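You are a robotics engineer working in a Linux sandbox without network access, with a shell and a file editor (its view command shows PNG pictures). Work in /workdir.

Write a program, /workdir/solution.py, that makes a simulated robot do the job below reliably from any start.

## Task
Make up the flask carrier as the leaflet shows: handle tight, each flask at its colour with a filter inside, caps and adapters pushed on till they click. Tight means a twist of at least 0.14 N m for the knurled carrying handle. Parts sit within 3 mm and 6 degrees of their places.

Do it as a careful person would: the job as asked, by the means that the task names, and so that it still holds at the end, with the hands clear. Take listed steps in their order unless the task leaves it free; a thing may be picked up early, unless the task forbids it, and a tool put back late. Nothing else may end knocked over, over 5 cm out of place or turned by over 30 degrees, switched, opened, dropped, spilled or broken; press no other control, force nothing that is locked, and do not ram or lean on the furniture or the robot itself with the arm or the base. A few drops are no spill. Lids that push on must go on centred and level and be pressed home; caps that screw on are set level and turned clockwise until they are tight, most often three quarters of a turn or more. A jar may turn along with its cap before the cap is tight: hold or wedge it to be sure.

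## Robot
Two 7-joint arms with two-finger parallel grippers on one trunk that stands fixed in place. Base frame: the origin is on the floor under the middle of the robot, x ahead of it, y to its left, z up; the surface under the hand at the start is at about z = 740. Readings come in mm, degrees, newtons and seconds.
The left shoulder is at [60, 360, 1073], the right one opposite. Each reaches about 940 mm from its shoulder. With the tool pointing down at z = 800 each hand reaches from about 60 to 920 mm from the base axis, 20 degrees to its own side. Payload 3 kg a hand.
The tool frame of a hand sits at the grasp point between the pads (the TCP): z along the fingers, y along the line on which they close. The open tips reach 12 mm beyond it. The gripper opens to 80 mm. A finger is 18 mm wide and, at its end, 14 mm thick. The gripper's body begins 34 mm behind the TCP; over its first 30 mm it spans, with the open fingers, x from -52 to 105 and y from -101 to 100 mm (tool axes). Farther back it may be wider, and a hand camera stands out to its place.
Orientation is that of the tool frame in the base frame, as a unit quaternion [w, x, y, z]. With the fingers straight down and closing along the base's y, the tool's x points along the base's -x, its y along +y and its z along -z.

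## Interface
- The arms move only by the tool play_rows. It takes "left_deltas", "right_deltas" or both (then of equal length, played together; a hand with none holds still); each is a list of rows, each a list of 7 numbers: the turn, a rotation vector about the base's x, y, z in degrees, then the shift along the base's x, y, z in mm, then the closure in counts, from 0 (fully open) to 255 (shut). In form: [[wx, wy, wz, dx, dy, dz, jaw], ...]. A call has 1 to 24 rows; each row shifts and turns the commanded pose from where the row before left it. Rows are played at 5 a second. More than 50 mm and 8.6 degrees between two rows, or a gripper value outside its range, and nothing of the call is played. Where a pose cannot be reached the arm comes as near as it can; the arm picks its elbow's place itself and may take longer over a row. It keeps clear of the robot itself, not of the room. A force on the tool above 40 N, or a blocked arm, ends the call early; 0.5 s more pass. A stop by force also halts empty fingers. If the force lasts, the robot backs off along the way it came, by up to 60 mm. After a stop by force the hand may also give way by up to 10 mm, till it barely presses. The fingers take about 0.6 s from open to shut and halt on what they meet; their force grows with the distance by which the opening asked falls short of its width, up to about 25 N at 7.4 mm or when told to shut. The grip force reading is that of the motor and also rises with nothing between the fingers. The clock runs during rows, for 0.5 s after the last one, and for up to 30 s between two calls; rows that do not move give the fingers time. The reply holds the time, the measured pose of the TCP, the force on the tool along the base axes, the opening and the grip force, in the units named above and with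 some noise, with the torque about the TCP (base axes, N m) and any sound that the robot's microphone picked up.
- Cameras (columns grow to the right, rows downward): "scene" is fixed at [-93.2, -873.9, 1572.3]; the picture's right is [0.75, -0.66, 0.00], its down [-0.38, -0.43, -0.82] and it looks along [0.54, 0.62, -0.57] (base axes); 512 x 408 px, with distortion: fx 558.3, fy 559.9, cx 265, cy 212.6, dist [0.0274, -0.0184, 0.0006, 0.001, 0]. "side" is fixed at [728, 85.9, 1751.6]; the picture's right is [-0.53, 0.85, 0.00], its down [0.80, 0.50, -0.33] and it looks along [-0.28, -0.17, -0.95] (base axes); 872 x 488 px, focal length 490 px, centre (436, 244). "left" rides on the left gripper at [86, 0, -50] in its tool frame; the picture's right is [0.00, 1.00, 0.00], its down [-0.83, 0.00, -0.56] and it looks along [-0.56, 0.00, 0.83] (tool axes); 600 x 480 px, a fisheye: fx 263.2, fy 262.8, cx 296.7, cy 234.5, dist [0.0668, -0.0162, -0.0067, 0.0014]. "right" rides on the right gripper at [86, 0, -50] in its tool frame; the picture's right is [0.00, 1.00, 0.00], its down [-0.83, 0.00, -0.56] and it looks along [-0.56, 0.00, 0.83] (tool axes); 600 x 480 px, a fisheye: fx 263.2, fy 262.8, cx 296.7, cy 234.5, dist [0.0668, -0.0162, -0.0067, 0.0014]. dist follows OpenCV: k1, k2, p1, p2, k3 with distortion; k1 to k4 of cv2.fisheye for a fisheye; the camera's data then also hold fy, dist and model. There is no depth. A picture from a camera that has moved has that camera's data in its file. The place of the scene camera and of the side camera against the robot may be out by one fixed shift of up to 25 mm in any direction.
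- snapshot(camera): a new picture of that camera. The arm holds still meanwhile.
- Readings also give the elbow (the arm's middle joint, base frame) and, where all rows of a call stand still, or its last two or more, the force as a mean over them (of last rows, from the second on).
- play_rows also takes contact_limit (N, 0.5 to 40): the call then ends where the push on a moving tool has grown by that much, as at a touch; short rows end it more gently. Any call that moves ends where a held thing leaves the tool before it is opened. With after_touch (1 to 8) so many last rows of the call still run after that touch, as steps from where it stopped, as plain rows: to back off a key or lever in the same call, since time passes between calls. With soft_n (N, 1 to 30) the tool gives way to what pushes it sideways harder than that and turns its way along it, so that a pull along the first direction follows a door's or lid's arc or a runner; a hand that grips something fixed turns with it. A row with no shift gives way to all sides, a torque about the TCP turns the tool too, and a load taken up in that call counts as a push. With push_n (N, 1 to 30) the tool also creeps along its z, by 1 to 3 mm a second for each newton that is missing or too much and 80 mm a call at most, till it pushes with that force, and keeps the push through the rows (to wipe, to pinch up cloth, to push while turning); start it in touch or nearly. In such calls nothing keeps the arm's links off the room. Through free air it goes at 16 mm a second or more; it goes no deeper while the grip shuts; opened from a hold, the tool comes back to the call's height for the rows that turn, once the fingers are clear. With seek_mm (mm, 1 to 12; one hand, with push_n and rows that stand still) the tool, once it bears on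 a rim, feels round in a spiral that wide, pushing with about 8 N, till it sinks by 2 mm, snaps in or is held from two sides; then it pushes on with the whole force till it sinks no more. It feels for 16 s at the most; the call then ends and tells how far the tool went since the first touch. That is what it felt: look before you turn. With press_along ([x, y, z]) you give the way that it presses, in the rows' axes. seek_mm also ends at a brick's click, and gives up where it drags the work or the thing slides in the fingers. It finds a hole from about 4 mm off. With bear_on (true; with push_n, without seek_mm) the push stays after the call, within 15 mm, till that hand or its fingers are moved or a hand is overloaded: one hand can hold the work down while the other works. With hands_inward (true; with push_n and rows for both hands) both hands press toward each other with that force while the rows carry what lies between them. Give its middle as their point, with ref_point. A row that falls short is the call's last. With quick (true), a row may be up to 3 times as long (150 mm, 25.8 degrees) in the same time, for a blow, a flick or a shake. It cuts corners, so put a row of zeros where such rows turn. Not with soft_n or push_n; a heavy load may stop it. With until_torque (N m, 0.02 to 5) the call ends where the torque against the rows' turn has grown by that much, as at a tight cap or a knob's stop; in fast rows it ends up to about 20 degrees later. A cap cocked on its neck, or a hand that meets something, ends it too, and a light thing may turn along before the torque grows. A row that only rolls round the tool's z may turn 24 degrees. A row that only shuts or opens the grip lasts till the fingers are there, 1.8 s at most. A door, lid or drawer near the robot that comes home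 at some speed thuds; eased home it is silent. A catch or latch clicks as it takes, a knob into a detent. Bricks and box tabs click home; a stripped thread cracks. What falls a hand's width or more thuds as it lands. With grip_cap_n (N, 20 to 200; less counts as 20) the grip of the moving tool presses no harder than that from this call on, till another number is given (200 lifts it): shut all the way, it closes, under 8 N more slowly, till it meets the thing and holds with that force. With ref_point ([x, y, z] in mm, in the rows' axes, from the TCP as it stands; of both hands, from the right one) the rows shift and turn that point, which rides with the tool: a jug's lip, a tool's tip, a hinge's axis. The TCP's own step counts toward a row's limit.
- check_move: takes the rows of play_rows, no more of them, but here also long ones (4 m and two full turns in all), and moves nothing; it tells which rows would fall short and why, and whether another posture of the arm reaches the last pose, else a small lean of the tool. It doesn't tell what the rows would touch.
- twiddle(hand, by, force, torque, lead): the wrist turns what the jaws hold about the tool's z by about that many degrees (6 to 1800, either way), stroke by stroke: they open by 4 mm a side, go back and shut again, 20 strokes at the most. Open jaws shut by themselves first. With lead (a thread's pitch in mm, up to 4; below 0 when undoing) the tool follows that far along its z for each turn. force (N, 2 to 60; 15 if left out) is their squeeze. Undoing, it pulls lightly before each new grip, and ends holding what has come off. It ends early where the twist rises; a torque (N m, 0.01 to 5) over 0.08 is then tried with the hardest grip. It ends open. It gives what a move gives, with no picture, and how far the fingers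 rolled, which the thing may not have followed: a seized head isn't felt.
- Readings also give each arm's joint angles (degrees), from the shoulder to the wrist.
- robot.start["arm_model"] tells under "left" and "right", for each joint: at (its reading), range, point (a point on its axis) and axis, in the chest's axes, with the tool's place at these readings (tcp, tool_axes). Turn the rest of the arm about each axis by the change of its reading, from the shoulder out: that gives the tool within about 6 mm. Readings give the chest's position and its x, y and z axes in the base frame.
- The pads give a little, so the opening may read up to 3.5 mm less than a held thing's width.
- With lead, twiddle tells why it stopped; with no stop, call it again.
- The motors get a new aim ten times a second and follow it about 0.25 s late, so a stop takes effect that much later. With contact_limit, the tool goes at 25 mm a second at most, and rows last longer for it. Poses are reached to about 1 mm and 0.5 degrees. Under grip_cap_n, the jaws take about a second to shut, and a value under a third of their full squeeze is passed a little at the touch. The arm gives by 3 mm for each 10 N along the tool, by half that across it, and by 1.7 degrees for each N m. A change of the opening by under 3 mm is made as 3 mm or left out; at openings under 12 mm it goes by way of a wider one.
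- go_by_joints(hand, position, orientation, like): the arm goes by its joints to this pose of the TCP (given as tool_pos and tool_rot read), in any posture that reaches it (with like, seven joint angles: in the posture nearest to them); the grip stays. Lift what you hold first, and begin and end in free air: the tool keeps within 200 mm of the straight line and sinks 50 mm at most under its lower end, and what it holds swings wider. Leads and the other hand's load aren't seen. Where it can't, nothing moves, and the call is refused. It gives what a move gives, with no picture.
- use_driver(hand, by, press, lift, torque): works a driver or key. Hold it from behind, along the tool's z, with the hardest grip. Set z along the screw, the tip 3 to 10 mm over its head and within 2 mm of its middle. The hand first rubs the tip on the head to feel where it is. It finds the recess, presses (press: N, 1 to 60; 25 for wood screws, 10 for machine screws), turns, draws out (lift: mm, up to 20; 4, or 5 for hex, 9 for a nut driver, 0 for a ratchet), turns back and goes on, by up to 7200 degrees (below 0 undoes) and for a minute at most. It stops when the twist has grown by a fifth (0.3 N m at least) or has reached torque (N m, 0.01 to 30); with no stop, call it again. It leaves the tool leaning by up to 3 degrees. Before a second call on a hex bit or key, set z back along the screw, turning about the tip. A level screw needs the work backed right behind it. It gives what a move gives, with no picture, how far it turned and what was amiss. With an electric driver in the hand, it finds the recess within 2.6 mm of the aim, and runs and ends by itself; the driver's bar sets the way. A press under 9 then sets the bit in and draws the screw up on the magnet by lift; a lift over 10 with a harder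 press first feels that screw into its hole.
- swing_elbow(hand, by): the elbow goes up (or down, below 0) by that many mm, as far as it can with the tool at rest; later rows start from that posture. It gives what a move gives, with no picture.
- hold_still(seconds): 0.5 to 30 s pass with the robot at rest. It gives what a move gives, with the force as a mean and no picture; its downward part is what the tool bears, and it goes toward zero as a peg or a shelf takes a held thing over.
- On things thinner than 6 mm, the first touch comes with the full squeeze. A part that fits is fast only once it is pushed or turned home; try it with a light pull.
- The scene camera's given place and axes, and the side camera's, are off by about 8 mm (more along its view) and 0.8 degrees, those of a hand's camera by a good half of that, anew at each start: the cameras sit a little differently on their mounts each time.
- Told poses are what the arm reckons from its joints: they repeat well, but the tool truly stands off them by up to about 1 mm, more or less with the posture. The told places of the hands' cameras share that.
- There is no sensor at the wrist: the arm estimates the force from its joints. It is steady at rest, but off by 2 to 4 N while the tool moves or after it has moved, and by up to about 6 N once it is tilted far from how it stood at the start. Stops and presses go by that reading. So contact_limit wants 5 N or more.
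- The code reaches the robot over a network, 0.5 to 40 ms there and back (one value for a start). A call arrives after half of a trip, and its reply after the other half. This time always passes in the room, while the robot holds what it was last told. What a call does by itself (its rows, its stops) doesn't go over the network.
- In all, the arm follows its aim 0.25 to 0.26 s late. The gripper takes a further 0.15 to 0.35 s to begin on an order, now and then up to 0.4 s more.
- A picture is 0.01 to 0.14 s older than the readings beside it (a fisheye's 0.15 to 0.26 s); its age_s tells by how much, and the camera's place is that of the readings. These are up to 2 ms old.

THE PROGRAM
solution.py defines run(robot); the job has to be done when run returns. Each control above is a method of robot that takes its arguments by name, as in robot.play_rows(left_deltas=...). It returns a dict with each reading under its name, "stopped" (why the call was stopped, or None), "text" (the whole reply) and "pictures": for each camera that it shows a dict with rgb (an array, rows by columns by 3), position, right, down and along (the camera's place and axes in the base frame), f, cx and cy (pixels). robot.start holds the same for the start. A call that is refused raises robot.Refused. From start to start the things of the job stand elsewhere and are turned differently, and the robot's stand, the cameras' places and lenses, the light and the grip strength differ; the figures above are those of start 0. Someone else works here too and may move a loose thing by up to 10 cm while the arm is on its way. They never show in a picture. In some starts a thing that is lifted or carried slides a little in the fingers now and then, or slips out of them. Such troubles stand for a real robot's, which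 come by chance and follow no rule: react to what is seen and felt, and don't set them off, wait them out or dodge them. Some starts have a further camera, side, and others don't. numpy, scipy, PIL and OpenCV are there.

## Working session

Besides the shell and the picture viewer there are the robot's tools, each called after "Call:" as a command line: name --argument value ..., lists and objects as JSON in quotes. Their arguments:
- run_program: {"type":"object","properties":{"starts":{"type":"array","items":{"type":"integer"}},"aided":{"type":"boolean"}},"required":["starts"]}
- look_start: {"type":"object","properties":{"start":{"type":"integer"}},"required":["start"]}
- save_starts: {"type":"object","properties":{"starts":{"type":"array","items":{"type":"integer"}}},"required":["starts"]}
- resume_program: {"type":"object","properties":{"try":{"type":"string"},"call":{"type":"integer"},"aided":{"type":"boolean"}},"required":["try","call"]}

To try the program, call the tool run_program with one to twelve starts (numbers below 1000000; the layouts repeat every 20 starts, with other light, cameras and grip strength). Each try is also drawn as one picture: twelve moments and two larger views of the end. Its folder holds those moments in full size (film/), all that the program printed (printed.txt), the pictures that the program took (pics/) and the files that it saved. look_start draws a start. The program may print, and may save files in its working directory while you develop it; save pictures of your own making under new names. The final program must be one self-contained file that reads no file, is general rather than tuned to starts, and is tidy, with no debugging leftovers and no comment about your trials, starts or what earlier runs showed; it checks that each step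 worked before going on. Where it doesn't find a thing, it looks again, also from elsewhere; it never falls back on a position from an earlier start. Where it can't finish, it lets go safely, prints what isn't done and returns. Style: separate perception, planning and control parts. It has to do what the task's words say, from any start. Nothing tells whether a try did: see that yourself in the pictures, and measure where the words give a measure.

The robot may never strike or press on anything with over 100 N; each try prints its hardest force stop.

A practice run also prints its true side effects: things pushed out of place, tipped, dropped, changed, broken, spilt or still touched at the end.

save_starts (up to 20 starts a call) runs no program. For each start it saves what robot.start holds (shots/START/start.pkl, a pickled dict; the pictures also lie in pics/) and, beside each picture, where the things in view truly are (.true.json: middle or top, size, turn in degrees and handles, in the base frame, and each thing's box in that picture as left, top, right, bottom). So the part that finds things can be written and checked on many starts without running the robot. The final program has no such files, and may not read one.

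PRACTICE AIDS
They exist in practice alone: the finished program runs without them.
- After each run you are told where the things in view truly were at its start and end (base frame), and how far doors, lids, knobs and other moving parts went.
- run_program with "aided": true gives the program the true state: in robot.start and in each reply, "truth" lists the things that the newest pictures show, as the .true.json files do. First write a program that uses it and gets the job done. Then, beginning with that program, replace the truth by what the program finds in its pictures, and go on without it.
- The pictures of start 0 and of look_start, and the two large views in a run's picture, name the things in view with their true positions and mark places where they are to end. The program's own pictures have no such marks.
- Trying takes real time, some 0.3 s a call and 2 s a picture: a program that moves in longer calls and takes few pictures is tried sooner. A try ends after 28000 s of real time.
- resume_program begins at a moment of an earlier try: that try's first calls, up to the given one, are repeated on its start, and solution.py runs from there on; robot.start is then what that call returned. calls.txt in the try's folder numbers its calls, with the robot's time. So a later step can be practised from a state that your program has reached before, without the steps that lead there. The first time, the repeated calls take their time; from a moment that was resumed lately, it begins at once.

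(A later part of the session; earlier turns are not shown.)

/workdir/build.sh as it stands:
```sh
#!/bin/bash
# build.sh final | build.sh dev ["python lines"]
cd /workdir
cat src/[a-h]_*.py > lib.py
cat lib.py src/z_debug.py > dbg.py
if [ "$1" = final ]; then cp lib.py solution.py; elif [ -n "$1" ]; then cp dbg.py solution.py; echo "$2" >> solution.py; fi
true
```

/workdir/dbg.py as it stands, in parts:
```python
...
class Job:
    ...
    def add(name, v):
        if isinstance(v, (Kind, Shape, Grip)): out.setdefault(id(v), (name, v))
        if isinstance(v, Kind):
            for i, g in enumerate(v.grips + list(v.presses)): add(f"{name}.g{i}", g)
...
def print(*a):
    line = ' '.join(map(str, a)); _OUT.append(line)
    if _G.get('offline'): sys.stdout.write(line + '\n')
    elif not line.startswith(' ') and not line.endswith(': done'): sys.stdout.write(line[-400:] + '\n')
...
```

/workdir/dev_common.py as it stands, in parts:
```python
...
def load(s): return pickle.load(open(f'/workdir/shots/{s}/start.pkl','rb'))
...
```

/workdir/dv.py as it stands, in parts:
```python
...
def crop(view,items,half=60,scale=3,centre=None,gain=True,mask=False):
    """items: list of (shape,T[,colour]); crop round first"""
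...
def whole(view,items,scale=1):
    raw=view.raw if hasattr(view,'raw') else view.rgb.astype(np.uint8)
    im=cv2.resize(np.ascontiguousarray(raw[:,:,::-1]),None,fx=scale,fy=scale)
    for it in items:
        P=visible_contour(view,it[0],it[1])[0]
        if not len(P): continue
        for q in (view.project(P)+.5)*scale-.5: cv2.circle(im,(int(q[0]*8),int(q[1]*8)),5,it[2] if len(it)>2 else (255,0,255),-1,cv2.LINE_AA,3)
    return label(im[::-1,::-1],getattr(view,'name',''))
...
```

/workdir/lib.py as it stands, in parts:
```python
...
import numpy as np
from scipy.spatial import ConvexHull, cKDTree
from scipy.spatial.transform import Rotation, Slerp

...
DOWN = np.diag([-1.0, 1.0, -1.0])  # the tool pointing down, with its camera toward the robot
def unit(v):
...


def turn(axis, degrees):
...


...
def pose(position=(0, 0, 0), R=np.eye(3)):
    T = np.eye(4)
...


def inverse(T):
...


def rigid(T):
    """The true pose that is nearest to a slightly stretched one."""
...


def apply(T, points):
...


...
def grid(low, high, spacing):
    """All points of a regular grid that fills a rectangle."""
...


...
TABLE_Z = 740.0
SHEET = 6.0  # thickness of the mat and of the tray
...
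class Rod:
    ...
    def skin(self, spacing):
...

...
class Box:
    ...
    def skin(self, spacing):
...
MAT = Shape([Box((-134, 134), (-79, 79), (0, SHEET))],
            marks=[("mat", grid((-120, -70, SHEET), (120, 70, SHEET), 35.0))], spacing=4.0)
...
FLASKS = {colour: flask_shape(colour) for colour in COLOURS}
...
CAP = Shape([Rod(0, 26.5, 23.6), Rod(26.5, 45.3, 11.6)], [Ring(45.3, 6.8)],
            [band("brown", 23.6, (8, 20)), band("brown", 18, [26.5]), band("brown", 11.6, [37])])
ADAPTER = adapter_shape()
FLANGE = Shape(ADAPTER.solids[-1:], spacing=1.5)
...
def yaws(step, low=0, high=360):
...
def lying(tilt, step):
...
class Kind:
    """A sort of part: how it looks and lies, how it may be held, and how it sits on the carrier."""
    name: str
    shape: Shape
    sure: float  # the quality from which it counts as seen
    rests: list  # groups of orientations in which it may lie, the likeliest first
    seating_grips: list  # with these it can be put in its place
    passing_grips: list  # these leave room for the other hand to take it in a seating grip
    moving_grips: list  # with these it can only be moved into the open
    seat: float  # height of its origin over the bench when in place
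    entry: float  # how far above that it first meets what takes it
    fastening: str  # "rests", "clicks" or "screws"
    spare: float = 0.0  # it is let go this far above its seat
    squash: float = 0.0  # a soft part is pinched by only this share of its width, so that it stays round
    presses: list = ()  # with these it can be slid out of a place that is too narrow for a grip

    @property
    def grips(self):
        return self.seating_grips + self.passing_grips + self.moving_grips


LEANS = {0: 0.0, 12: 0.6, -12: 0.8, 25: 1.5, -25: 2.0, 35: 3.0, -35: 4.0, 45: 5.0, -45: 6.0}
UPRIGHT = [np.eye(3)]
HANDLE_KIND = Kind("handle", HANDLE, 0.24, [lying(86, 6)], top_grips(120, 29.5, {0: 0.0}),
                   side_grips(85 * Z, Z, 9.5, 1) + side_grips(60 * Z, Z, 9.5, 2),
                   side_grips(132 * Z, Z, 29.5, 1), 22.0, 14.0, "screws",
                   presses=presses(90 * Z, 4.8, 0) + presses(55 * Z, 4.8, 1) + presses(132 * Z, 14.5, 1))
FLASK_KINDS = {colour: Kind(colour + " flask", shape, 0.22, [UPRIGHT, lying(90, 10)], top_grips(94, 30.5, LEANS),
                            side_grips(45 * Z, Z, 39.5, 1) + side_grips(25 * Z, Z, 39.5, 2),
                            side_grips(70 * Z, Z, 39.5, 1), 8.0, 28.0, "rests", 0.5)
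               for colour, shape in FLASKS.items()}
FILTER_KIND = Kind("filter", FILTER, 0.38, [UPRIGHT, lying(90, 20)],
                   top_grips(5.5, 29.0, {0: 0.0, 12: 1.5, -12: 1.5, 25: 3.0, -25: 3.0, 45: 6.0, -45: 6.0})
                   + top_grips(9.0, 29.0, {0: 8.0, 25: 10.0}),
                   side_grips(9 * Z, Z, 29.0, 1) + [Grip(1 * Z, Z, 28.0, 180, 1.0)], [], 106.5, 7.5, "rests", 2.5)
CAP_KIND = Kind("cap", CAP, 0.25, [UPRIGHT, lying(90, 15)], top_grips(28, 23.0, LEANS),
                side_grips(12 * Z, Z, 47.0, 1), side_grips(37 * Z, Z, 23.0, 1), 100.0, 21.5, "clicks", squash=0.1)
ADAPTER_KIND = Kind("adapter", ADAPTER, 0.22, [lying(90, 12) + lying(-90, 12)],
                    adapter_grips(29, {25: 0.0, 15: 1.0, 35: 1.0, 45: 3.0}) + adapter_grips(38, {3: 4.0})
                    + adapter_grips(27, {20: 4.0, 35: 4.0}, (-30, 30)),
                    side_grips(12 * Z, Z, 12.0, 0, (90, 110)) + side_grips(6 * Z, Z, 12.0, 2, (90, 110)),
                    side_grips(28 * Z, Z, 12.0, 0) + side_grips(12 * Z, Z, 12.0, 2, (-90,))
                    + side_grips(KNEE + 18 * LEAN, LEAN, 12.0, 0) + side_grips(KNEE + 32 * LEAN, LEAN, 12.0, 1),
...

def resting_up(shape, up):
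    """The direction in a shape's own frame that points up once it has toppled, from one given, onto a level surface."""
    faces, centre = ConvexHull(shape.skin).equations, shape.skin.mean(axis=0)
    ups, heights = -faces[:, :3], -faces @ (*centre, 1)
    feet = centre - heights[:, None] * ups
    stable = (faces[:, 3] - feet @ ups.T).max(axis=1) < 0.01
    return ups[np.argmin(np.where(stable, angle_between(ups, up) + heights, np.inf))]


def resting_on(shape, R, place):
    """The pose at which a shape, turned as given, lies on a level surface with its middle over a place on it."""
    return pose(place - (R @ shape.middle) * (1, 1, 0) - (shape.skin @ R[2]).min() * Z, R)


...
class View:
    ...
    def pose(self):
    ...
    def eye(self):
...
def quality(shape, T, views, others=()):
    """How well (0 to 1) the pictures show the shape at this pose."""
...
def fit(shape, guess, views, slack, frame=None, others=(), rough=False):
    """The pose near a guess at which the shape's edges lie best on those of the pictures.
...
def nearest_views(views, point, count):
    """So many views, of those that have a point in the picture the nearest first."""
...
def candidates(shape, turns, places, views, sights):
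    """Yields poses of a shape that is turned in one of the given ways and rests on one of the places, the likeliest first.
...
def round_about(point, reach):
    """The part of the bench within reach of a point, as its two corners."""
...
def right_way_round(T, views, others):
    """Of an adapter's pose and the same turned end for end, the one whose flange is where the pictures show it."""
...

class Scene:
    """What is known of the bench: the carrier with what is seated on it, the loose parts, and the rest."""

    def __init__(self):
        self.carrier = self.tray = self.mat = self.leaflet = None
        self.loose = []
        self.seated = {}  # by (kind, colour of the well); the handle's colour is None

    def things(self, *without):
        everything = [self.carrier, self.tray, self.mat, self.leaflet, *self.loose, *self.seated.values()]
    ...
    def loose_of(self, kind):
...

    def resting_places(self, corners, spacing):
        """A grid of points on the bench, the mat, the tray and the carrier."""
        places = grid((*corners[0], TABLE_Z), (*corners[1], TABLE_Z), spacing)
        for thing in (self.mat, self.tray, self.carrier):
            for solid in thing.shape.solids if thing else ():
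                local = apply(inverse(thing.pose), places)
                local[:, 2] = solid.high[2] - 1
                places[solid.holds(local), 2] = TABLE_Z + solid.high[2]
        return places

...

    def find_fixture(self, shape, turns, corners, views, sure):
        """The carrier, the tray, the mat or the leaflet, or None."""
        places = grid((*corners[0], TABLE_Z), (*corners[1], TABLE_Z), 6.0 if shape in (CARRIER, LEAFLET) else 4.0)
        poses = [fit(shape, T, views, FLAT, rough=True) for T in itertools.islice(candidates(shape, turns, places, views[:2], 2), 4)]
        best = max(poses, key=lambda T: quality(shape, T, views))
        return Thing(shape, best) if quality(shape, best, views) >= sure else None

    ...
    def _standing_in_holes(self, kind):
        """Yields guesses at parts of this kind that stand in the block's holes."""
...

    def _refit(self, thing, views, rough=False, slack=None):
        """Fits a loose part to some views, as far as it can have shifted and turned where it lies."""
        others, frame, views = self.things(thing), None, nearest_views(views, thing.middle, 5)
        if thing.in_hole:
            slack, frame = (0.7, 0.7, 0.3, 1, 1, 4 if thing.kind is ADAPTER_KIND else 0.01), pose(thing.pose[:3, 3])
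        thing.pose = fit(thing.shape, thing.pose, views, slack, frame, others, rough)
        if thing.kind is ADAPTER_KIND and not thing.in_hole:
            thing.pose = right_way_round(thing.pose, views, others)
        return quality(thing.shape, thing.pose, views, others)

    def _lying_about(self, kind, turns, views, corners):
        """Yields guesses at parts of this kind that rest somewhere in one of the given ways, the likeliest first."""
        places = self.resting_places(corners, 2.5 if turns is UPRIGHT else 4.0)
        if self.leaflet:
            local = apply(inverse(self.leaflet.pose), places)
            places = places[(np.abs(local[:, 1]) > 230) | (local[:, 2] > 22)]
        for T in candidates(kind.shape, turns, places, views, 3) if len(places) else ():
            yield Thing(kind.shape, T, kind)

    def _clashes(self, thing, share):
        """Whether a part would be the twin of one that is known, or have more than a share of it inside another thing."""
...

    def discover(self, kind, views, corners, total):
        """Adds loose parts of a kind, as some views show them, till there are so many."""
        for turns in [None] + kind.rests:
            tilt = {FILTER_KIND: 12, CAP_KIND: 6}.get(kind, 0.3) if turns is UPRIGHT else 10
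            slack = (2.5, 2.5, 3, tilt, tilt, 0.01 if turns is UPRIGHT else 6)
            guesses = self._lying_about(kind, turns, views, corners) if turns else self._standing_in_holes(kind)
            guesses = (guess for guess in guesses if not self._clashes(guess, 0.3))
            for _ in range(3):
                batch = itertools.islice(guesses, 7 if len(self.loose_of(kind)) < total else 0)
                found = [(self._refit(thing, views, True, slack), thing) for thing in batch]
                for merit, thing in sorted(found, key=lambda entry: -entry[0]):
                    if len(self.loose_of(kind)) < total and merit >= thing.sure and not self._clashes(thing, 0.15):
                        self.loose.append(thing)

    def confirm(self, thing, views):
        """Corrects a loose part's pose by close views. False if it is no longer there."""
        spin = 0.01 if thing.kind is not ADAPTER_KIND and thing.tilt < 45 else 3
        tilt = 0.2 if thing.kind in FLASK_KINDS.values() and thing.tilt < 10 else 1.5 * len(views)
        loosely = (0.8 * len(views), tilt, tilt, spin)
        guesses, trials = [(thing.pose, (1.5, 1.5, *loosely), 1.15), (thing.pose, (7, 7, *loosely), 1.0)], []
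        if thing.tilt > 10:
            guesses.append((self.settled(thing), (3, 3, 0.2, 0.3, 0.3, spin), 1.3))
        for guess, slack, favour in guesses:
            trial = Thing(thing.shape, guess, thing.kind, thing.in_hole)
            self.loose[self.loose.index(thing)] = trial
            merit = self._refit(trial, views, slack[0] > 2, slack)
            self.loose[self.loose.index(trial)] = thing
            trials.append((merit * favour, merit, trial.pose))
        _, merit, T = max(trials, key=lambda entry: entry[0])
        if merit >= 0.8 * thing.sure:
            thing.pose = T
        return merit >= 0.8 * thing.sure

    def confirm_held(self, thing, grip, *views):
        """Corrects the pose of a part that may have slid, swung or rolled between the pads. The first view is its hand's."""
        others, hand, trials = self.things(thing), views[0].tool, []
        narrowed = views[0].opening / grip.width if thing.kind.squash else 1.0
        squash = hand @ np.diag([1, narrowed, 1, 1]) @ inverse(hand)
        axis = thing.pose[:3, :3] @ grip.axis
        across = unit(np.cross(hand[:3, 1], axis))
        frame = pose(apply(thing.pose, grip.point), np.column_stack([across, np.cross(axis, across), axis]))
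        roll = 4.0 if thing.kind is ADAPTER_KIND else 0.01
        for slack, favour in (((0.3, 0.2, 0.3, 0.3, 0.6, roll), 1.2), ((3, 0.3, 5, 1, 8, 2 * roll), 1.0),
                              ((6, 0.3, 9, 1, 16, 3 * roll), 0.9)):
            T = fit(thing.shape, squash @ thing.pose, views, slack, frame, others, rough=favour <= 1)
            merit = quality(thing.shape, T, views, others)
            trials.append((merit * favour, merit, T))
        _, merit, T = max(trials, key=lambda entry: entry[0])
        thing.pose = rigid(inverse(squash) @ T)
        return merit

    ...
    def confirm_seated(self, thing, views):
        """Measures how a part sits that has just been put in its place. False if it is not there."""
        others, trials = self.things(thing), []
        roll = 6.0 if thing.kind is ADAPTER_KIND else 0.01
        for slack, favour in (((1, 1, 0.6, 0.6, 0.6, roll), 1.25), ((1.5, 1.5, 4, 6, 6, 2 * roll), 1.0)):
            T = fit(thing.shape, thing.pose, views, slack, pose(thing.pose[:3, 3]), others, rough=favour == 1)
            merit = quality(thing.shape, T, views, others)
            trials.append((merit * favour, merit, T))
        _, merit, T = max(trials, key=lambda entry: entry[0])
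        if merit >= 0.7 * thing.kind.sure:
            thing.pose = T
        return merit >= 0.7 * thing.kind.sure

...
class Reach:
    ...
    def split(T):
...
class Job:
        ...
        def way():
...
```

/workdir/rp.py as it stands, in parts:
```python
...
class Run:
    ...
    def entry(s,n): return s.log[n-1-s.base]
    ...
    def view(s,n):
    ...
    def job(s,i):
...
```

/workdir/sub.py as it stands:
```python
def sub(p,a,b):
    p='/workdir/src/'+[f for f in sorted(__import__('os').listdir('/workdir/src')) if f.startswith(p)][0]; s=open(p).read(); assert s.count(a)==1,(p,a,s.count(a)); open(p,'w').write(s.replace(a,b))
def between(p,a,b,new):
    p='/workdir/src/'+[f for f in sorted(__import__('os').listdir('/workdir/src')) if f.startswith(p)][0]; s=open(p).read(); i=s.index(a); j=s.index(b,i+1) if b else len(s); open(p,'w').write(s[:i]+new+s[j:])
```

```bash
cd /workdir && cat > mk_cases.py <<'EOF'
"""cases of close looks at lying adapters: prior, views, truth"""
from rp import *
import re
cases=[]
for name in ['015_start2','016_start2','017_start1','017_start6','017_start7','021_start40','022_start42','022_start45','022_start48','022_start56']:
    R=Run(name); seen=set()
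    for line in open(R.dir+'/debug.txt'):
        m=re.match(r'\s+#(\d+) t\d+ confirm (True|False) q [\d.]+ at \[(.*?)\] tilt ([\d.]+)',line)
        if not m: continue
        n=int(m[1]); at=np.array(m[3].split(),float)
        i=max(k for k,s in enumerate(R.states) if s[0]<n)
        if 'adapter' not in R.states[i][1] or float(m[4])<45 or i in seen: continue
        seen.add(i)
        ts=[t for t in (R.entry(n)[2].get('truth') or []) if 'adapter' in t['name'] and np.linalg.norm(np.array(t['centre'])-at)<40]
        snaps=[k for k in R.snaps if R.states[i][0]<k<=n]
        cases.append((name,i,snaps,at,ts[0] if ts else None))
        print(name,i,snaps,at,ts and (ts[0]['centre'],ts[0]['tilt'],ts[0]['size']))
pickle.dump(cases,open('cases.pkl','wb'))
EOF
python3 mk_cases.py | cut -c1-170; python3 - <<'EOF'
import sys; sys.path.insert(0,'/workdir')
from rp import *
ups=[resting_up(ADAPTER,u) for u in unit(np.random.default_rng(0).normal(size=(300,3)))]
u,c=np.unique(np.round(ups,1),axis=0,return_counts=True); print(np.column_stack([u,c]))
print(ADAPTER.skin.mean(axis=0),len(ADAPTER.skin),len(CAP.skin),len(FLASKS['red'].skin))
EOF
```

```text
015_start2 6 [554, 556, 558, 560, 562] [ 688.6 -447.   749.2] ([689.0, -446.0, 749.0], 92, [21.0, 48.0, 89.0])
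015_start2 7 [584, 586] [ 659.  -499.5  748.5] ([660.0, -500.0, 749.0], 92, [21.0, 48.0, 89.0])
015_start2 8 [604, 606] [ 638.  -502.6  750. ] ([639.0, -502.0, 749.0], 92, [21.0, 48.0, 89.0])
015_start2 10 [673, 675] [ 806.6 -239.2  749.3] ([807.0, -239.0, 749.0], 92, [21.0, 48.0, 89.0])
015_start2 11 [685, 687, 689, 691] [ 806.6 -238.6  748.8] ([807.0, -239.0, 749.0], 92, [21.0, 48.0, 89.0])
015_start2 12 [701, 703, 705, 707] [ 820.1 -242.4  749.8] ([820.0, -241.0, 749.0], 92, [21.0, 48.0, 89.0])
015_start2 13 [725, 727] [ 679.4 -499.2  750.7] ([679.0, -499.0, 749.0], 92, [21.0, 48.0, 89.0])
015_start2 14 [745, 747] [ 681.4 -500.3  751.1] ([681.0, -501.0, 749.0], 92, [21.0, 48.0, 89.0])
015_start2 15 [762, 764] [ 681.3 -500.4  750.6] ([681.0, -500.0, 749.0], 92, [21.0, 48.0, 89.0])
015_start2 16 [779, 781] [ 680.9 -499.9  749.6] ([681.0, -501.0, 749.0], 92, [21.0, 48.0, 89.0])
015_start2 17 [800, 802] [ 681.  -500.7  750.4] ([681.0, -501.0, 749.0], 92, [21.0, 48.0, 89.0])
015_start2 18 [818, 820] [ 680.1 -500.   751.1] ([680.0, -500.0, 749.0], 92, [21.0, 48.0, 89.0])
015_start2 19 [836, 838] [ 681.  -500.2  751. ] ([681.0, -500.0, 749.0], 92, [21.0, 48.0, 89.0])
016_start2 1 [578, 580] [ 806.7 -238.6  749.1] ([807.0, -239.0, 749.0], 92, [21.0, 48.0, 89.0])
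016_start2 2 [590, 592, 594, 596] [ 806.3 -238.9  749.6] ([807.0, -239.0, 749.0], 92, [21.0, 48.0, 89.0])
016_start2 3 [614, 616] [ 649.8 -461.5  750. ] ([650.0, -461.0, 749.0], 92, [21.0, 48.0, 89.0])
016_start2 5 [684, 686] [ 780.1 -374.9  750.2] []
016_start2 6 [707, 709, 711, 713, 716] [ 695.8 -467.3  749.5] []
016_start2 14 [874, 876] [ 721.6 -223.2  751.8] ([722.0, -223.0, 751.0], 100, [21.0, 48.0, 89.0])
016_start2 15 [895, 897] [ 726.5 -187.   751.8] ([727.0, -188.0, 749.0], 92, [21.0, 48.0, 89.0])
016_start2 16 [916, 918] [ 539.9 -305.5  761.1] ([542.0, -306.0, 755.0], 92, [21.0, 48.0, 89.0])
017_start1 15 [575, 577] [ 604.2 -265.5  751.6] ([604.0, -264.0, 751.0], 90, [21.0, 48.0, 89.0])
017_start1 16 [587, 589] [ 657.1 -436.2  747.9] []
017_start1 17 [602, 604] [ 529.9 -402.1  754.5] ([529.0, -401.0, 755.0], 92, [21.0, 48.0, 89.0])
017_start1 18 [619, 621] [ 658.9 -478.5  747.5] []
017_start1 20 [668, 670] [ 451.2 -183.5  747.9] []
017_start6 17 [607, 609] [ 554.9 -274.5  749.1] ([555.0, -273.0, 752.0], 103, [21.0, 48.0, 89.0])
017_start6 18 [624, 626] [ 549.1 -237.3  748.1] ([549.0, -236.0, 749.0], 92, [21.0, 48.0, 89.0])
017_start6 19 [644, 646] [ 452.8 -347.4  755.5] ([453.0, -347.0, 755.0], 92, [21.0, 48.0, 89.0])
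017_start6 21 [708, 710] [ 653.6 -458.   749.6] []
017_start6 22 [725, 727] [ 453.9 -358.3  756. ] []
017_start7 23 [737, 739] [ 680.6 -154.3  748.6] ([681.0, -154.0, 749.0], 92, [21.0, 48.0, 89.0])
017_start7 28 [771, 773, 775, 777, 779] [ 697.6 -118.4  746.1] ([700.0, -119.0, 749.0], 92, [21.0, 48.0, 89.0])
017_start7 30 [782, 784, 786, 788, 790] [ 698.9 -118.7  749. ] ([700.0, -119.0, 749.0], 92, [21.0, 48.0, 89.0])
[[-1.   0.1  0.  81. ]
 [-0.  -0.9  0.4 61. ]
 [ 0.  -0.7 -0.7 28. ]
 [-0.   0.8 -0.6 34. ]
 [ 0.   0.9 -0.4 31. ]
 [ 1.   0.1  0.  65. ]]
[-0.  13.1 50.4] 432 550 1222Traceback (most recent call last):
  File "/workdir/mk_cases.py", line 11, in <module>
    i=max(k for k,s in enumerate(R.states) if s[0]<n)
ValueError: max() iterable argument is empty
```

```bash
cd /workdir && sed -i 's/i=max(k for k,s in enumerate(R.states) if s\[0\]<n)/i=max([k for k,s in enumerate(R.states) if s[0]<n],default=None)\n        if i is None: continue/' mk_cases.py && python3 mk_cases.py | tail -n +35 | cut -c1-150; python3 - <<'EOF'
import sys; sys.path.insert(0,'/workdir')
from rp import *
ims=[]
for name,ns,c in (('022_start56',(800,803,806,1049,1052),[(608,-222,753)]*3+[(553,-208,770)]*2),('022_start42',(1149,1151,1153),[(760,-400,760)]*3)):
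    R=Run(name); print([n for n in R.snaps if ns[0]-4<n<ns[-1]+4][:30])
    for n,p in zip(ns,c):
        n=min(R.snaps,key=lambda k:abs(k-n)); v=R.view(n); ims.append(crop(v,[(FLANGE,pose((0,0,0)))],half=70,scale=3,centre=np.array(p,float)))
cv2.imwrite('v/a.png',np.vstack([np.hstack(ims[:4]),np.hstack(ims[4:])]))
EOF
```

```text
022_start42 20 [920, 923] [ 807.2 -237.5  750.3] ([807.0, -239.0, 749.0], 92, [21.0, 48.0, 89.0])
022_start42 22 [993, 996] [ 722.1 -223.3  744. ] ([722.0, -223.0, 752.0], 101, [21.0, 48.0, 89.0])
022_start42 23 [1008, 1011, 1014, 1017, 1020] [ 717.3 -176.3  748. ] ([718.0, -177.0, 749.0], 92, [21.0, 48.0, 89.0])
022_start42 27 [1135, 1138] [ 780.7 -374.3  749.8] []
022_start45 23 [878, 881] [ 736.8 -367.3  748. ] ([725.0, -363.0, 749.0], 92, [21.0, 48.0, 89.0])
022_start45 24 [884, 887, 890, 893] [ 725.2 -362.8  748.1] ([725.0, -363.0, 749.0], 92, [21.0, 48.0, 89.0])
022_start45 26 [966, 969] [ 555.6 -346.8  748. ] []
022_start45 27 [988, 991] [ 606.3 -393.8  748. ] []
022_start45 28 [1002, 1005, 1008, 1011, 1014] [ 607.  -402.4  748. ] []
022_start48 31 [1011, 1014] [ 777.7 -154.5  751.8] ([778.0, -155.0, 751.0], 89, [21.0, 48.0, 89.0])
022_start48 32 [1030, 1033, 1036, 1039] [ 833.2 -276.9  748.1] ([833.0, -277.0, 749.0], 92, [21.0, 48.0, 89.0])
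022_start48 33 [1051, 1054, 1057, 1060] [ 842.4 -307.6  748.1] ([841.0, -308.0, 749.0], 92, [21.0, 48.0, 89.0])
022_start48 34 [1072, 1075, 1078, 1081] [ 819.4 -337.2  747.9] ([819.0, -337.0, 749.0], 92, [21.0, 48.0, 89.0])
022_start48 35 [1092, 1095, 1098, 1101] [ 821.4 -359.9  748.1] ([820.0, -360.0, 749.0], 92, [21.0, 48.0, 89.0])
022_start48 36 [1112, 1115, 1118, 1121] [ 829.2 -382.2  748.1] ([828.0, -383.0, 749.0], 92, [21.0, 48.0, 89.0])
022_start48 37 [1131, 1134, 1137, 1140] [ 789.6 -374.4  748. ] ([789.0, -375.0, 749.0], 92, [21.0, 48.0, 89.0])
022_start48 38 [1151, 1154, 1157, 1160] [ 764.4 -380.9  748. ] ([764.0, -382.0, 749.0], 92, [21.0, 48.0, 89.0])
022_start48 39 [1171, 1174, 1177, 1180] [ 787.1 -373.1  748. ] ([787.0, -374.0, 749.0], 92, [21.0, 48.0, 89.0])
022_start48 40 [1191, 1194, 1197, 1200] [ 764.9 -380.4  748.1] ([764.0, -382.0, 749.0], 92, [21.0, 48.0, 89.0])
022_start48 41 [1211, 1214, 1217, 1220] [ 787.4 -373.2  748. ] ([787.0, -373.0, 749.0], 92, [21.0, 48.0, 89.0])
022_start48 42 [1231, 1234, 1237, 1240] [ 760.6 -378.1  748. ] ([760.0, -379.0, 749.0], 92, [21.0, 48.0, 89.0])
022_start48 43 [1251, 1254, 1257, 1260] [ 772.7 -367.4  748. ] ([773.0, -368.0, 749.0], 92, [21.0, 48.0, 89.0])
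022_start48 44 [1271, 1274, 1277, 1280] [ 740.1 -361.2  748. ] ([740.0, -362.0, 749.0], 92, [21.0, 48.0, 89.0])
022_start48 45 [1291, 1294, 1297, 1300, 1303] [ 715.1 -369.6  748. ] ([715.0, -370.0, 749.0], 92, [21.0, 48.0, 89.0])
022_start48 46 [1314, 1317, 1320, 1323, 1326] [ 689.1 -375.5  748. ] ([689.0, -376.0, 749.0], 92, [21.0, 48.0, 89.0])
022_start56 19 [800, 803] [ 601.3 -226.9  746.3] ([608.0, -222.0, 753.0], 107, [21.0, 48.0, 89.0])
022_start56 20 [819, 822, 825, 828, 831] [ 709.9 -240.6  754. ] ([711.0, -239.0, 752.0], 90, [21.0, 48.0, 89.0])
022_start56 21 [842, 845, 848, 851, 855] [ 710.4 -197.7  748. ] ([710.0, -196.0, 749.0], 92, [21.0, 48.0, 89.0])
022_start56 22 [874, 877] [ 766.6 -460.   748. ] ([766.0, -459.0, 749.0], 92, [21.0, 48.0, 89.0])
022_start56 35 [1040, 1043, 1046, 1049, 1052] [ 541.9 -207.8  748. ] ([553.0, -208.0, 770.0], 90, [21.0, 48.0, 89.0])
022_start56 36 [1065, 1068, 1071, 1074, 1077] [ 491.3 -158.7  747.9] ([491.0, -158.0, 749.0], 92, [21.0, 48.0, 89.0])
[800, 803, 806, 819, 822, 825, 828, 831, 842, 845, 848, 851, 855, 865, 874, 877, 887, 894, 895, 897, 898, 909, 910, 916, 918, 944, 950, 953, 956, 959]
[1149, 1152, 1155]
```

View /workdir/v/a.png

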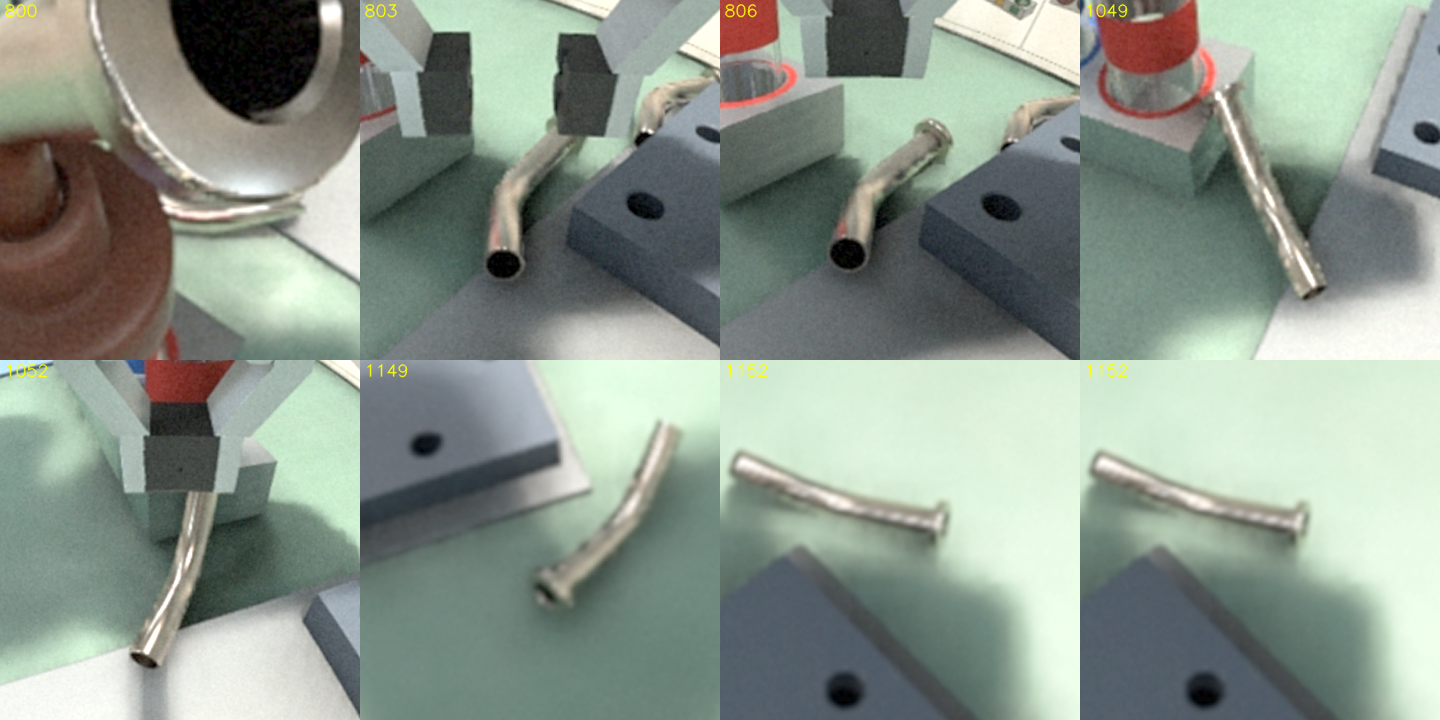

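```bash
cd /workdir && cat > e2.py <<'EOF'
from sub import *
sub('a_','from scipy.spatial import ConvexHull, cKDTree\n','from scipy.optimize import linprog\nfrom scipy.spatial import cKDTree\n')
between('b_','def resting_up(','def resting_on(','''def toppled(shape, T, surface):
    """The pose at which a shape comes to rest from a given one. Surface gives the height of what is under some points."""
    for most in np.geomspace(14, 0.7, 14):
        points = apply(T, shape.skin)
        centre = points.mean(axis=0)
        levers = np.radians(points - centre)
        rises = np.column_stack([np.ones(len(points)), levers[:, 1], -levers[:, 0]])
        step = linprog([1, 0, 0], -rises, points[:, 2] - surface(points), bounds=[(None, None)] + [(-most, most)] * 2).x
        T = pose(centre + step[0] * Z, turn((*step[1:], 0), 1.0)) @ pose(-centre) @ T
    return T


''')
sub('b_','''    rests: list  # groups of orientations in which it may lie, the likeliest first
''','''    rests: list  # groups of orientations in which it lies as a rule, the likeliest first
    tumbles: list  # the orientations that it may have after a fall or a push
''')
sub('b_','''UPRIGHT = [np.eye(3)]
''','''UPRIGHT = [np.eye(3)]
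ANY_TILT = [R for tilt in range(20, 170, 20) for R in lying(tilt, 18)] + [DOWN]
ANY_ROLL = [R @ turn(Y, tilt) @ roll @ turn(X, 22.5) for R in yaws(15, 0, 180) for tilt in range(54, 127, 18) for roll in yaws(30)]
''')
sub('b_','0.24, [lying(86, 6)], top_grips','0.24, [lying(86, 6)], ANY_TILT, top_grips')
sub('b_','[UPRIGHT, lying(90, 10)], top_grips','[UPRIGHT, lying(90, 10)], ANY_TILT, top_grips')
sub('b_','[UPRIGHT, lying(90, 20)],\n','[UPRIGHT, lying(90, 20)], ANY_TILT,\n')
sub('b_','[UPRIGHT, lying(90, 15)], top_grips','[UPRIGHT, lying(90, 15)], ANY_TILT, top_grips')
sub('b_','[lying(90, 12) + lying(-90, 12)],\n','[lying(90, 12) + lying(-90, 12)], ANY_ROLL,\n')
between('d_','    def resting_places(','    def find_fixture(','''    def surface(self, points, inset=2.0):
        """The height of what is under each point: the bench, or a top of the mat, the tray or the carrier."""
        heights = np.full(len(points), TABLE_Z)
        for thing in filter(None, (self.mat, self.tray, self.carrier)):
            local = apply(inverse(thing.pose), points)
            for box in thing.shape.solids:
                inside = (local[:, :2] > box.low[:2] + inset) & (local[:, :2] < box.high[:2] - inset)
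                over = inside.all(axis=1) & (local[:, 2] > box.high[2] - SHEET - 4)
                heights[over] = np.maximum(heights[over], TABLE_Z + box.high[2])
        return heights

    def resting_places(self, corners, spacing):
        """A grid of points on the bench, the mat, the tray and the carrier."""
        places = grid((*corners[0], TABLE_Z + 100), (*corners[1], TABLE_Z + 100), spacing)
        places[:, 2] = self.surface(places, 0.0)
        return places

''')
between('d_','    def _refit(','    def _lying_about(','''    def _refit(self, thing, guess, views, slack, rough=True):
        """Fits a loose part to some views, from a guess at its pose. Gives the quality and the pose."""
        others, frame, views = self.things(thing), None, nearest_views(views, thing.middle, 5)
        if thing.in_hole:
            slack, frame = (0.7, 0.7, 0.3, 1, 1, 4 if thing.kind is ADAPTER_KIND else 0.01), pose(guess[:3, 3])
        T = fit(thing.shape, guess, views, slack, frame, others, rough)
        if thing.kind is ADAPTER_KIND and not thing.in_hole:
            T = right_way_round(T, views, others)
        return quality(thing.shape, T, views, others), T

    def _tumbled(self, thing, views):
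        """The quality and the pose of a part that is about where it seemed to be, but turned in any way."""
        tops = self.resting_places(round_about(thing.middle, 24), 4.0)
        places = np.unique(np.vstack([tops, tops * (1, 1, 0) + TABLE_Z * Z]), axis=0)
        guesses = itertools.islice(candidates(thing.shape, thing.kind.tumbles, places, views, 3), 6)
        return best_of(self._refit(thing, guess, views, (3, 3, 4, 9, 9, 9)) for guess in guesses)

''')
between('d_','    def discover(','    def confirm_held(','''    def discover(self, kind, views, corners, total):
        """Adds loose parts of a kind, as some views show them, till there are so many."""
        doubtful = []

        def lacking():
            return len(self.loose_of(kind)) < total

        def admit(merit, thing, least):
            if lacking() and merit >= least * thing.sure and not self._clashes(thing, 0.15):
                self.loose.append(thing)
            elif merit >= 0.4 * thing.sure:
                doubtful.append((merit, thing))

        for turns in [None] + kind.rests:
            tilt = {FILTER_KIND: 12, CAP_KIND: 6}.get(kind, 0.3) if turns is UPRIGHT else 10
            slack = (2.5, 2.5, 3, tilt, tilt, 0.01 if turns is UPRIGHT else 6)
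            guesses = self._lying_about(kind, turns, views, corners) if turns else self._standing_in_holes(kind)
            guesses = (guess for guess in guesses if not self._clashes(guess, 0.3))
            for _ in range(3):
                found = []
                for thing in itertools.islice(guesses, 7 if lacking() else 0):
                    merit, thing.pose = self._refit(thing, thing.pose, views, slack)
                    found.append((merit, thing))
                for merit, thing in sorted(found, key=lambda entry: -entry[0]):
                    admit(merit, thing, 1.0 if thing.in_hole or turns is UPRIGHT else PLAIN)
        ranked = sorted(doubtful, key=lambda entry: -entry[0])
        for merit, thing in itertools.islice((entry for entry in ranked if lacking() and not entry[1].in_hole
                                              and not self._clashes(entry[1], 0.3)), 3):
            tumbled = self._tumbled(thing, views)
            if tumbled[0] > 1.15 * max(merit, thing.sure):
                merit, thing.pose = tumbled
            admit(merit, thing, 1.0)

    def confirm(self, thing, views):
        """Corrects a loose part's pose by close views. False if it is no longer there."""
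        spin = 0.01 if thing.kind is not ADAPTER_KIND and thing.tilt < 45 else 3
        tilt = 0.2 if thing.kind in FLASK_KINDS.values() and thing.tilt < 10 else 2.0 * len(views)
        loosely = (0.8 * len(views) ** 2, tilt, tilt, spin)
        trials = [self._refit(thing, thing.pose, views, (1.5, 1.5, *loosely), rough=False),
                  self._refit(thing, thing.pose, views, (7, 7, *loosely))]
        merit, T = best_of(trials, (1.15, 1.0))
        if thing.tilt > 10:
            if merit < PLAIN * thing.sure and len(views) > 1:
                merit, T = best_of([(merit, T), self._tumbled(thing, views)], (1.15, 1.0))
            at_rest = self._refit(thing, toppled(thing.shape, T, self.surface), views, (3, 3, 0.3, 0.4, 0.4, spin))
            merit, T = best_of([(merit, T), at_rest], (1.0, 1.15))
        if merit >= 0.8 * thing.sure:
            thing.pose = T
        return merit >= 0.8 * thing.sure

''')
sub('d_','''class Scene:
''','''def best_of(trials, favours=itertools.repeat(1.0)):
    """The best of some fits, each a quality and a pose. A favour makes a likelier fit count for more."""
    return max(zip(trials, favours), key=lambda entry: entry[0][0] * entry[1])[0]


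class Scene:
''')
sub('d_','''BENCH = ''','''PLAIN = 1.4  # a lying part is plainly seen once its quality is so many times that which counts as seen
BENCH = ''')
between('d_','        for slack, favour in (((0.3, 0.2','        thing.pose = rigid(inverse(squash)','''        for slack in ((0.3, 0.2, 0.3, 0.3, 0.6, roll), (3, 0.3, 5, 1, 8, 2 * roll), (6, 0.3, 9, 1, 16, 3 * roll)):
            T = fit(thing.shape, squash @ thing.pose, views, slack, frame, others, rough=slack[0] > 1)
            trials.append((quality(thing.shape, T, views, others), T))
        merit, T = best_of(trials, (1.2, 1.0, 0.9))
''')
between('d_','        for slack, favour in (((1, 1, 0.6','        if merit >= 0.7 * thing.kind.sure','''        for slack in ((1, 1, 0.6, 0.6, 0.6, roll), (1.5, 1.5, 4, 6, 6, 2 * roll)):
            T = fit(thing.shape, thing.pose, views, slack, pose(thing.pose[:3, 3]), others, rough=slack[2] > 1)
            trials.append((quality(thing.shape, T, views, others), T))
        merit, T = best_of(trials, (1.25, 1.0))
''')
EOF
python3 e2.py && ./build.sh && cat > t32.py <<'EOF'
from rp import *
import time
cases=pickle.load(open('cases.pkl','rb')); runs={}
pick=[c for k,c in enumerate(cases) if c[4] and not (c[0]=='015_start2' and c[1]>12) and not (c[0]=='022_start48' and c[1]>34)]
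errs=[]
for name,i,snaps,at,tr in pick[int(sys.argv[1])::2]:
    R=runs.setdefault(name,None) or Run(name); runs[name]=R
    j=R.job(i); sc=j.scene; C=np.array(tr['centre']); t=time.time()
    th=[x for x in sc.loose_of(ADAPTER_KIND) if np.linalg.norm(x.middle-C)<30]; pre=''
    if not th:
        if len(snaps)<4: print(name,i,'no prior'); continue
        vs=[R.view(n) for n in snaps[:-2]][-3:]; n0=len(sc.loose_of(ADAPTER_KIND))
        sc.discover(ADAPTER_KIND,vs,round_about(C,100),n0+1)
        th=[x for x in sc.loose_of(ADAPTER_KIND) if np.linalg.norm(x.middle-C)<30]; pre=f'disc {time.time()-t:.0f}s'
        if not th: print(name,i,'NOT FOUND',pre,[x.middle for x in sc.loose_of(ADAPTER_KIND)]); continue
    th=th[0]; e0=th.middle-C; t=time.time(); vs=[R.view(n) for n in snaps[-2:]]
    ok=sc.confirm(th,vs)
    print(name,i,'prior',e0,'->',ok,th.middle-C,f'tilt {th.tilt:.0f}/{tr["tilt"]} q {quality(ADAPTER,th.pose,vs,sc.things(th)):.2f} {time.time()-t:.0f}s',pre,flush=True)
EOF
export OMP_NUM_THREADS=1; python3 t32.py 0 > o0.txt 2>&1 & OMP_NUM_THREADS=1 python3 t32.py 1 > o1.txt 2>&1; wait; sort o0.txt o1.txt
```

```text
015_start2 10 prior [-0.1  0.4 -1.4] -> True [ 0.3  0.2 -0.8] tilt 90/92 q 0.45 1s 
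015_start2 11 prior [-0.8  0.7  0.4] -> True [-0.3  0.9 -0.8] tilt 90/92 q 0.47 1s disc 4s
015_start2 12 prior [-0.4 -1.2 -0.6] -> True [ 0.7 -0.9 -0.8] tilt 90/92 q 0.42 1s disc 3s
015_start2 6 prior [-0.6 -0.8  0.2] -> True [ 0.3 -0.6 -1. ] tilt 90/92 q 0.37 1s disc 6s
015_start2 7 prior [ 0.6 -0.1  0.8] -> True [-0.4  0.8 -0.8] tilt 90/92 q 0.34 1s 
015_start2 8 prior [0.7 2.1 1. ] -> True [-0.4 -1.  -0.8] tilt 90/92 q 0.34 1s 
016_start2 1 prior [-0.1  0.4 -1.4] -> True [-0.4  0.8 -0.7] tilt 90/92 q 0.43 1s 
016_start2 14 prior [-0.5 -0.7 -0.2] -> True [-0.5 -0.1  1. ] tilt 99/100 q 0.51 1s 
016_start2 15 prior [0.4 3.  2.2] -> True [ 0.6  0.5 -0.8] tilt 90/92 q 0.38 1s 
016_start2 16 prior [-1.4 -2.2  8.7] -> True [-0.3 -1.1 -1. ] tilt 90/92 q 0.51 1s 
016_start2 2 prior [-0.5 -0.   0.9] -> True [ 0.   0.5 -0.9] tilt 90/92 q 0.48 1s disc 4s
016_start2 3 prior [-1.4  2.6  3.4] -> True [-0.1 -0.4  0.7] tilt 89/92 q 0.46 1s 
017_start1 15 prior [-0.1 -1.7 -0.9] -> True [ 0.5 -1.6 -0.5] tilt 90/90 q 0.47 1s 
017_start1 17 prior [ 0.2 -1.7  0.2] -> True [ 1.  -1.2 -1. ] tilt 90/92 q 0.44 1s 
017_start6 17 prior [-5.8 -5.1 -2.8] -> True [ 0.  -0.2 -0.9] tilt 100/103 q 0.30 8s 
017_start6 18 prior [-0.2  0.8 -1. ] -> True [ 0.1 -1.2 -0.9] tilt 90/92 q 0.32 1s 
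017_start6 19 prior [ 1.7 -1.  -1. ] -> True [ 0.3 -0.2 -0.6] tilt 90/92 q 0.40 1s 
017_start7 23 prior [ 0.8  0.7 -1.1] -> True [-0.6 -0.4 -0.9] tilt 90/92 q 0.38 1s 
017_start7 28 prior [-0.3  0.  -1.7] -> True [-1.2  0.8 -0.9] tilt 90/92 q 0.35 1s disc 5s
017_start7 30 prior [ 0.1  0.5 -1.8] -> True [-1.3  0.4 -0.9] tilt 90/92 q 0.39 1s disc 6s
022_start42 20 prior [ 0.8  1.  -0.7] -> True [0.1 1.4 1.7] tilt 89/92 q 0.34 1s 
022_start42 22 prior [-0.1 -1.2 -5.5] -> True [-1.1  1.1 -1.6] tilt 99/101 q 0.25 8s 
022_start42 23 prior [-2.3  0.6 -3.8] -> True [-0.7  0.6 -1. ] tilt 90/92 q 0.31 1s disc 18s
022_start45 23 prior [11.8 -4.3 -1. ] -> True [ 0.9  0.1 -0.8] tilt 90/92 q 0.34 8s 
022_start45 24 prior [-0.   0.5  1.1] -> True [ 0.2  0.2 -0.7] tilt 90/92 q 0.41 1s disc 4s
022_start48 31 prior [-0.4  0.5 -0. ] -> True [0.1 0.5 0.3] tilt 92/89 q 0.36 1s 
022_start48 32 prior [ 1.2 -0.7 -1.6] -> True [ 0.2  0.2 -0.8] tilt 90/92 q 0.40 1s disc 11s
022_start48 33 prior [0.2 0.3 0.3] -> True [ 1.3  0.5 -0.8] tilt 90/92 q 0.31 1s disc 12s
022_start48 34 prior [-0.2 -0.7  0.3] -> True [ 0.4 -0.2 -1.1] tilt 90/92 q 0.35 1s disc 13s
022_start56 19 prior [ 0.9 -1.8 -1. ] -> True [-5.7 -4.4 -1.3] tilt 97/107 q 0.33 1s 
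022_start56 20 prior [ 0.7 -1.4 -0.4] -> True [-0.2 -1.6  0.9] tilt 88/90 q 0.39 1s 
022_start56 21 prior [ 0.1 -2.  -0.4] -> True [ 0.4 -1.7 -0.9] tilt 90/92 q 0.40 1s disc 5s
022_start56 22 prior [ 0.5 -1.2 -1. ] -> True [ 0.6 -1.  -0.9] tilt 90/92 q 0.40 1s 
022_start56 35 prior [ 1.8 -2.1 -2.3] -> True [ 0.9 -1.7  0.5] tilt 90/90 q 0.44 1s disc 19s
022_start56 36 prior [ 0.6 -1.4 -2.5] -> True [ 0.3 -0.7 -1.1] tilt 90/92 q 0.41 1s disc 6s
```

```bash
cd /workdir && cat > t33.py <<'EOF'
from rp import *
import time
R=Run('022_start42'); i=max(k for k,s in enumerate(R.states) if s[0]<1149); j=R.job(i); sc=j.scene
vs=[R.view(n) for n in (1149,1152,1155)]; t=time.time()
sc.loose=[x for x in sc.loose if x.kind is not ADAPTER_KIND]
sc.discover(ADAPTER_KIND,vs,round_about(np.array([760,-400,740]),140),1)
for th in sc.loose_of(ADAPTER_KIND):
    print(th.middle,th.tilt,th.pose[2,:3],quality(ADAPTER,th.pose,vs),time.time()-t)
    print(sc.confirm(th,vs),th.middle,th.tilt,th.pose[2,:3],quality(ADAPTER,th.pose,vs),time.time()-t)
    cv2.imwrite('v/a.png',np.hstack([crop(v,[(ADAPTER,th.pose)],half=70) for v in vs]))
EOF
python3 t33.py; cat > t34.py <<'EOF'
from rp import *
R=Run('022_start42'); j=R.job(0); sc=j.scene
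vs=[R.view(n) for n in R.snaps if n<=R.states[0][0] and R.entry(n)[1]['camera']=='left']
views=vs[2:5]+vs[:1]; c=sc.carrier.pose[:3,3]; aside=np.array([c[0]+10,0.8*c[1]+270,740]); print(aside)
m=sc.find_fixture(MAT,yaws(2.5,-20,21),round_about(aside,130),views,0.0); print(m.middle,quality(MAT,m.pose,views))
cv2.imwrite('v/b.png',np.hstack([whole(v,[(MAT,m.pose)]) for v in views[:3]]))
EOF
python3 t34.py
```

```text
[642.2 241.1 740. ]
[647.1 183.6 743. ] 0.194903288528752
```

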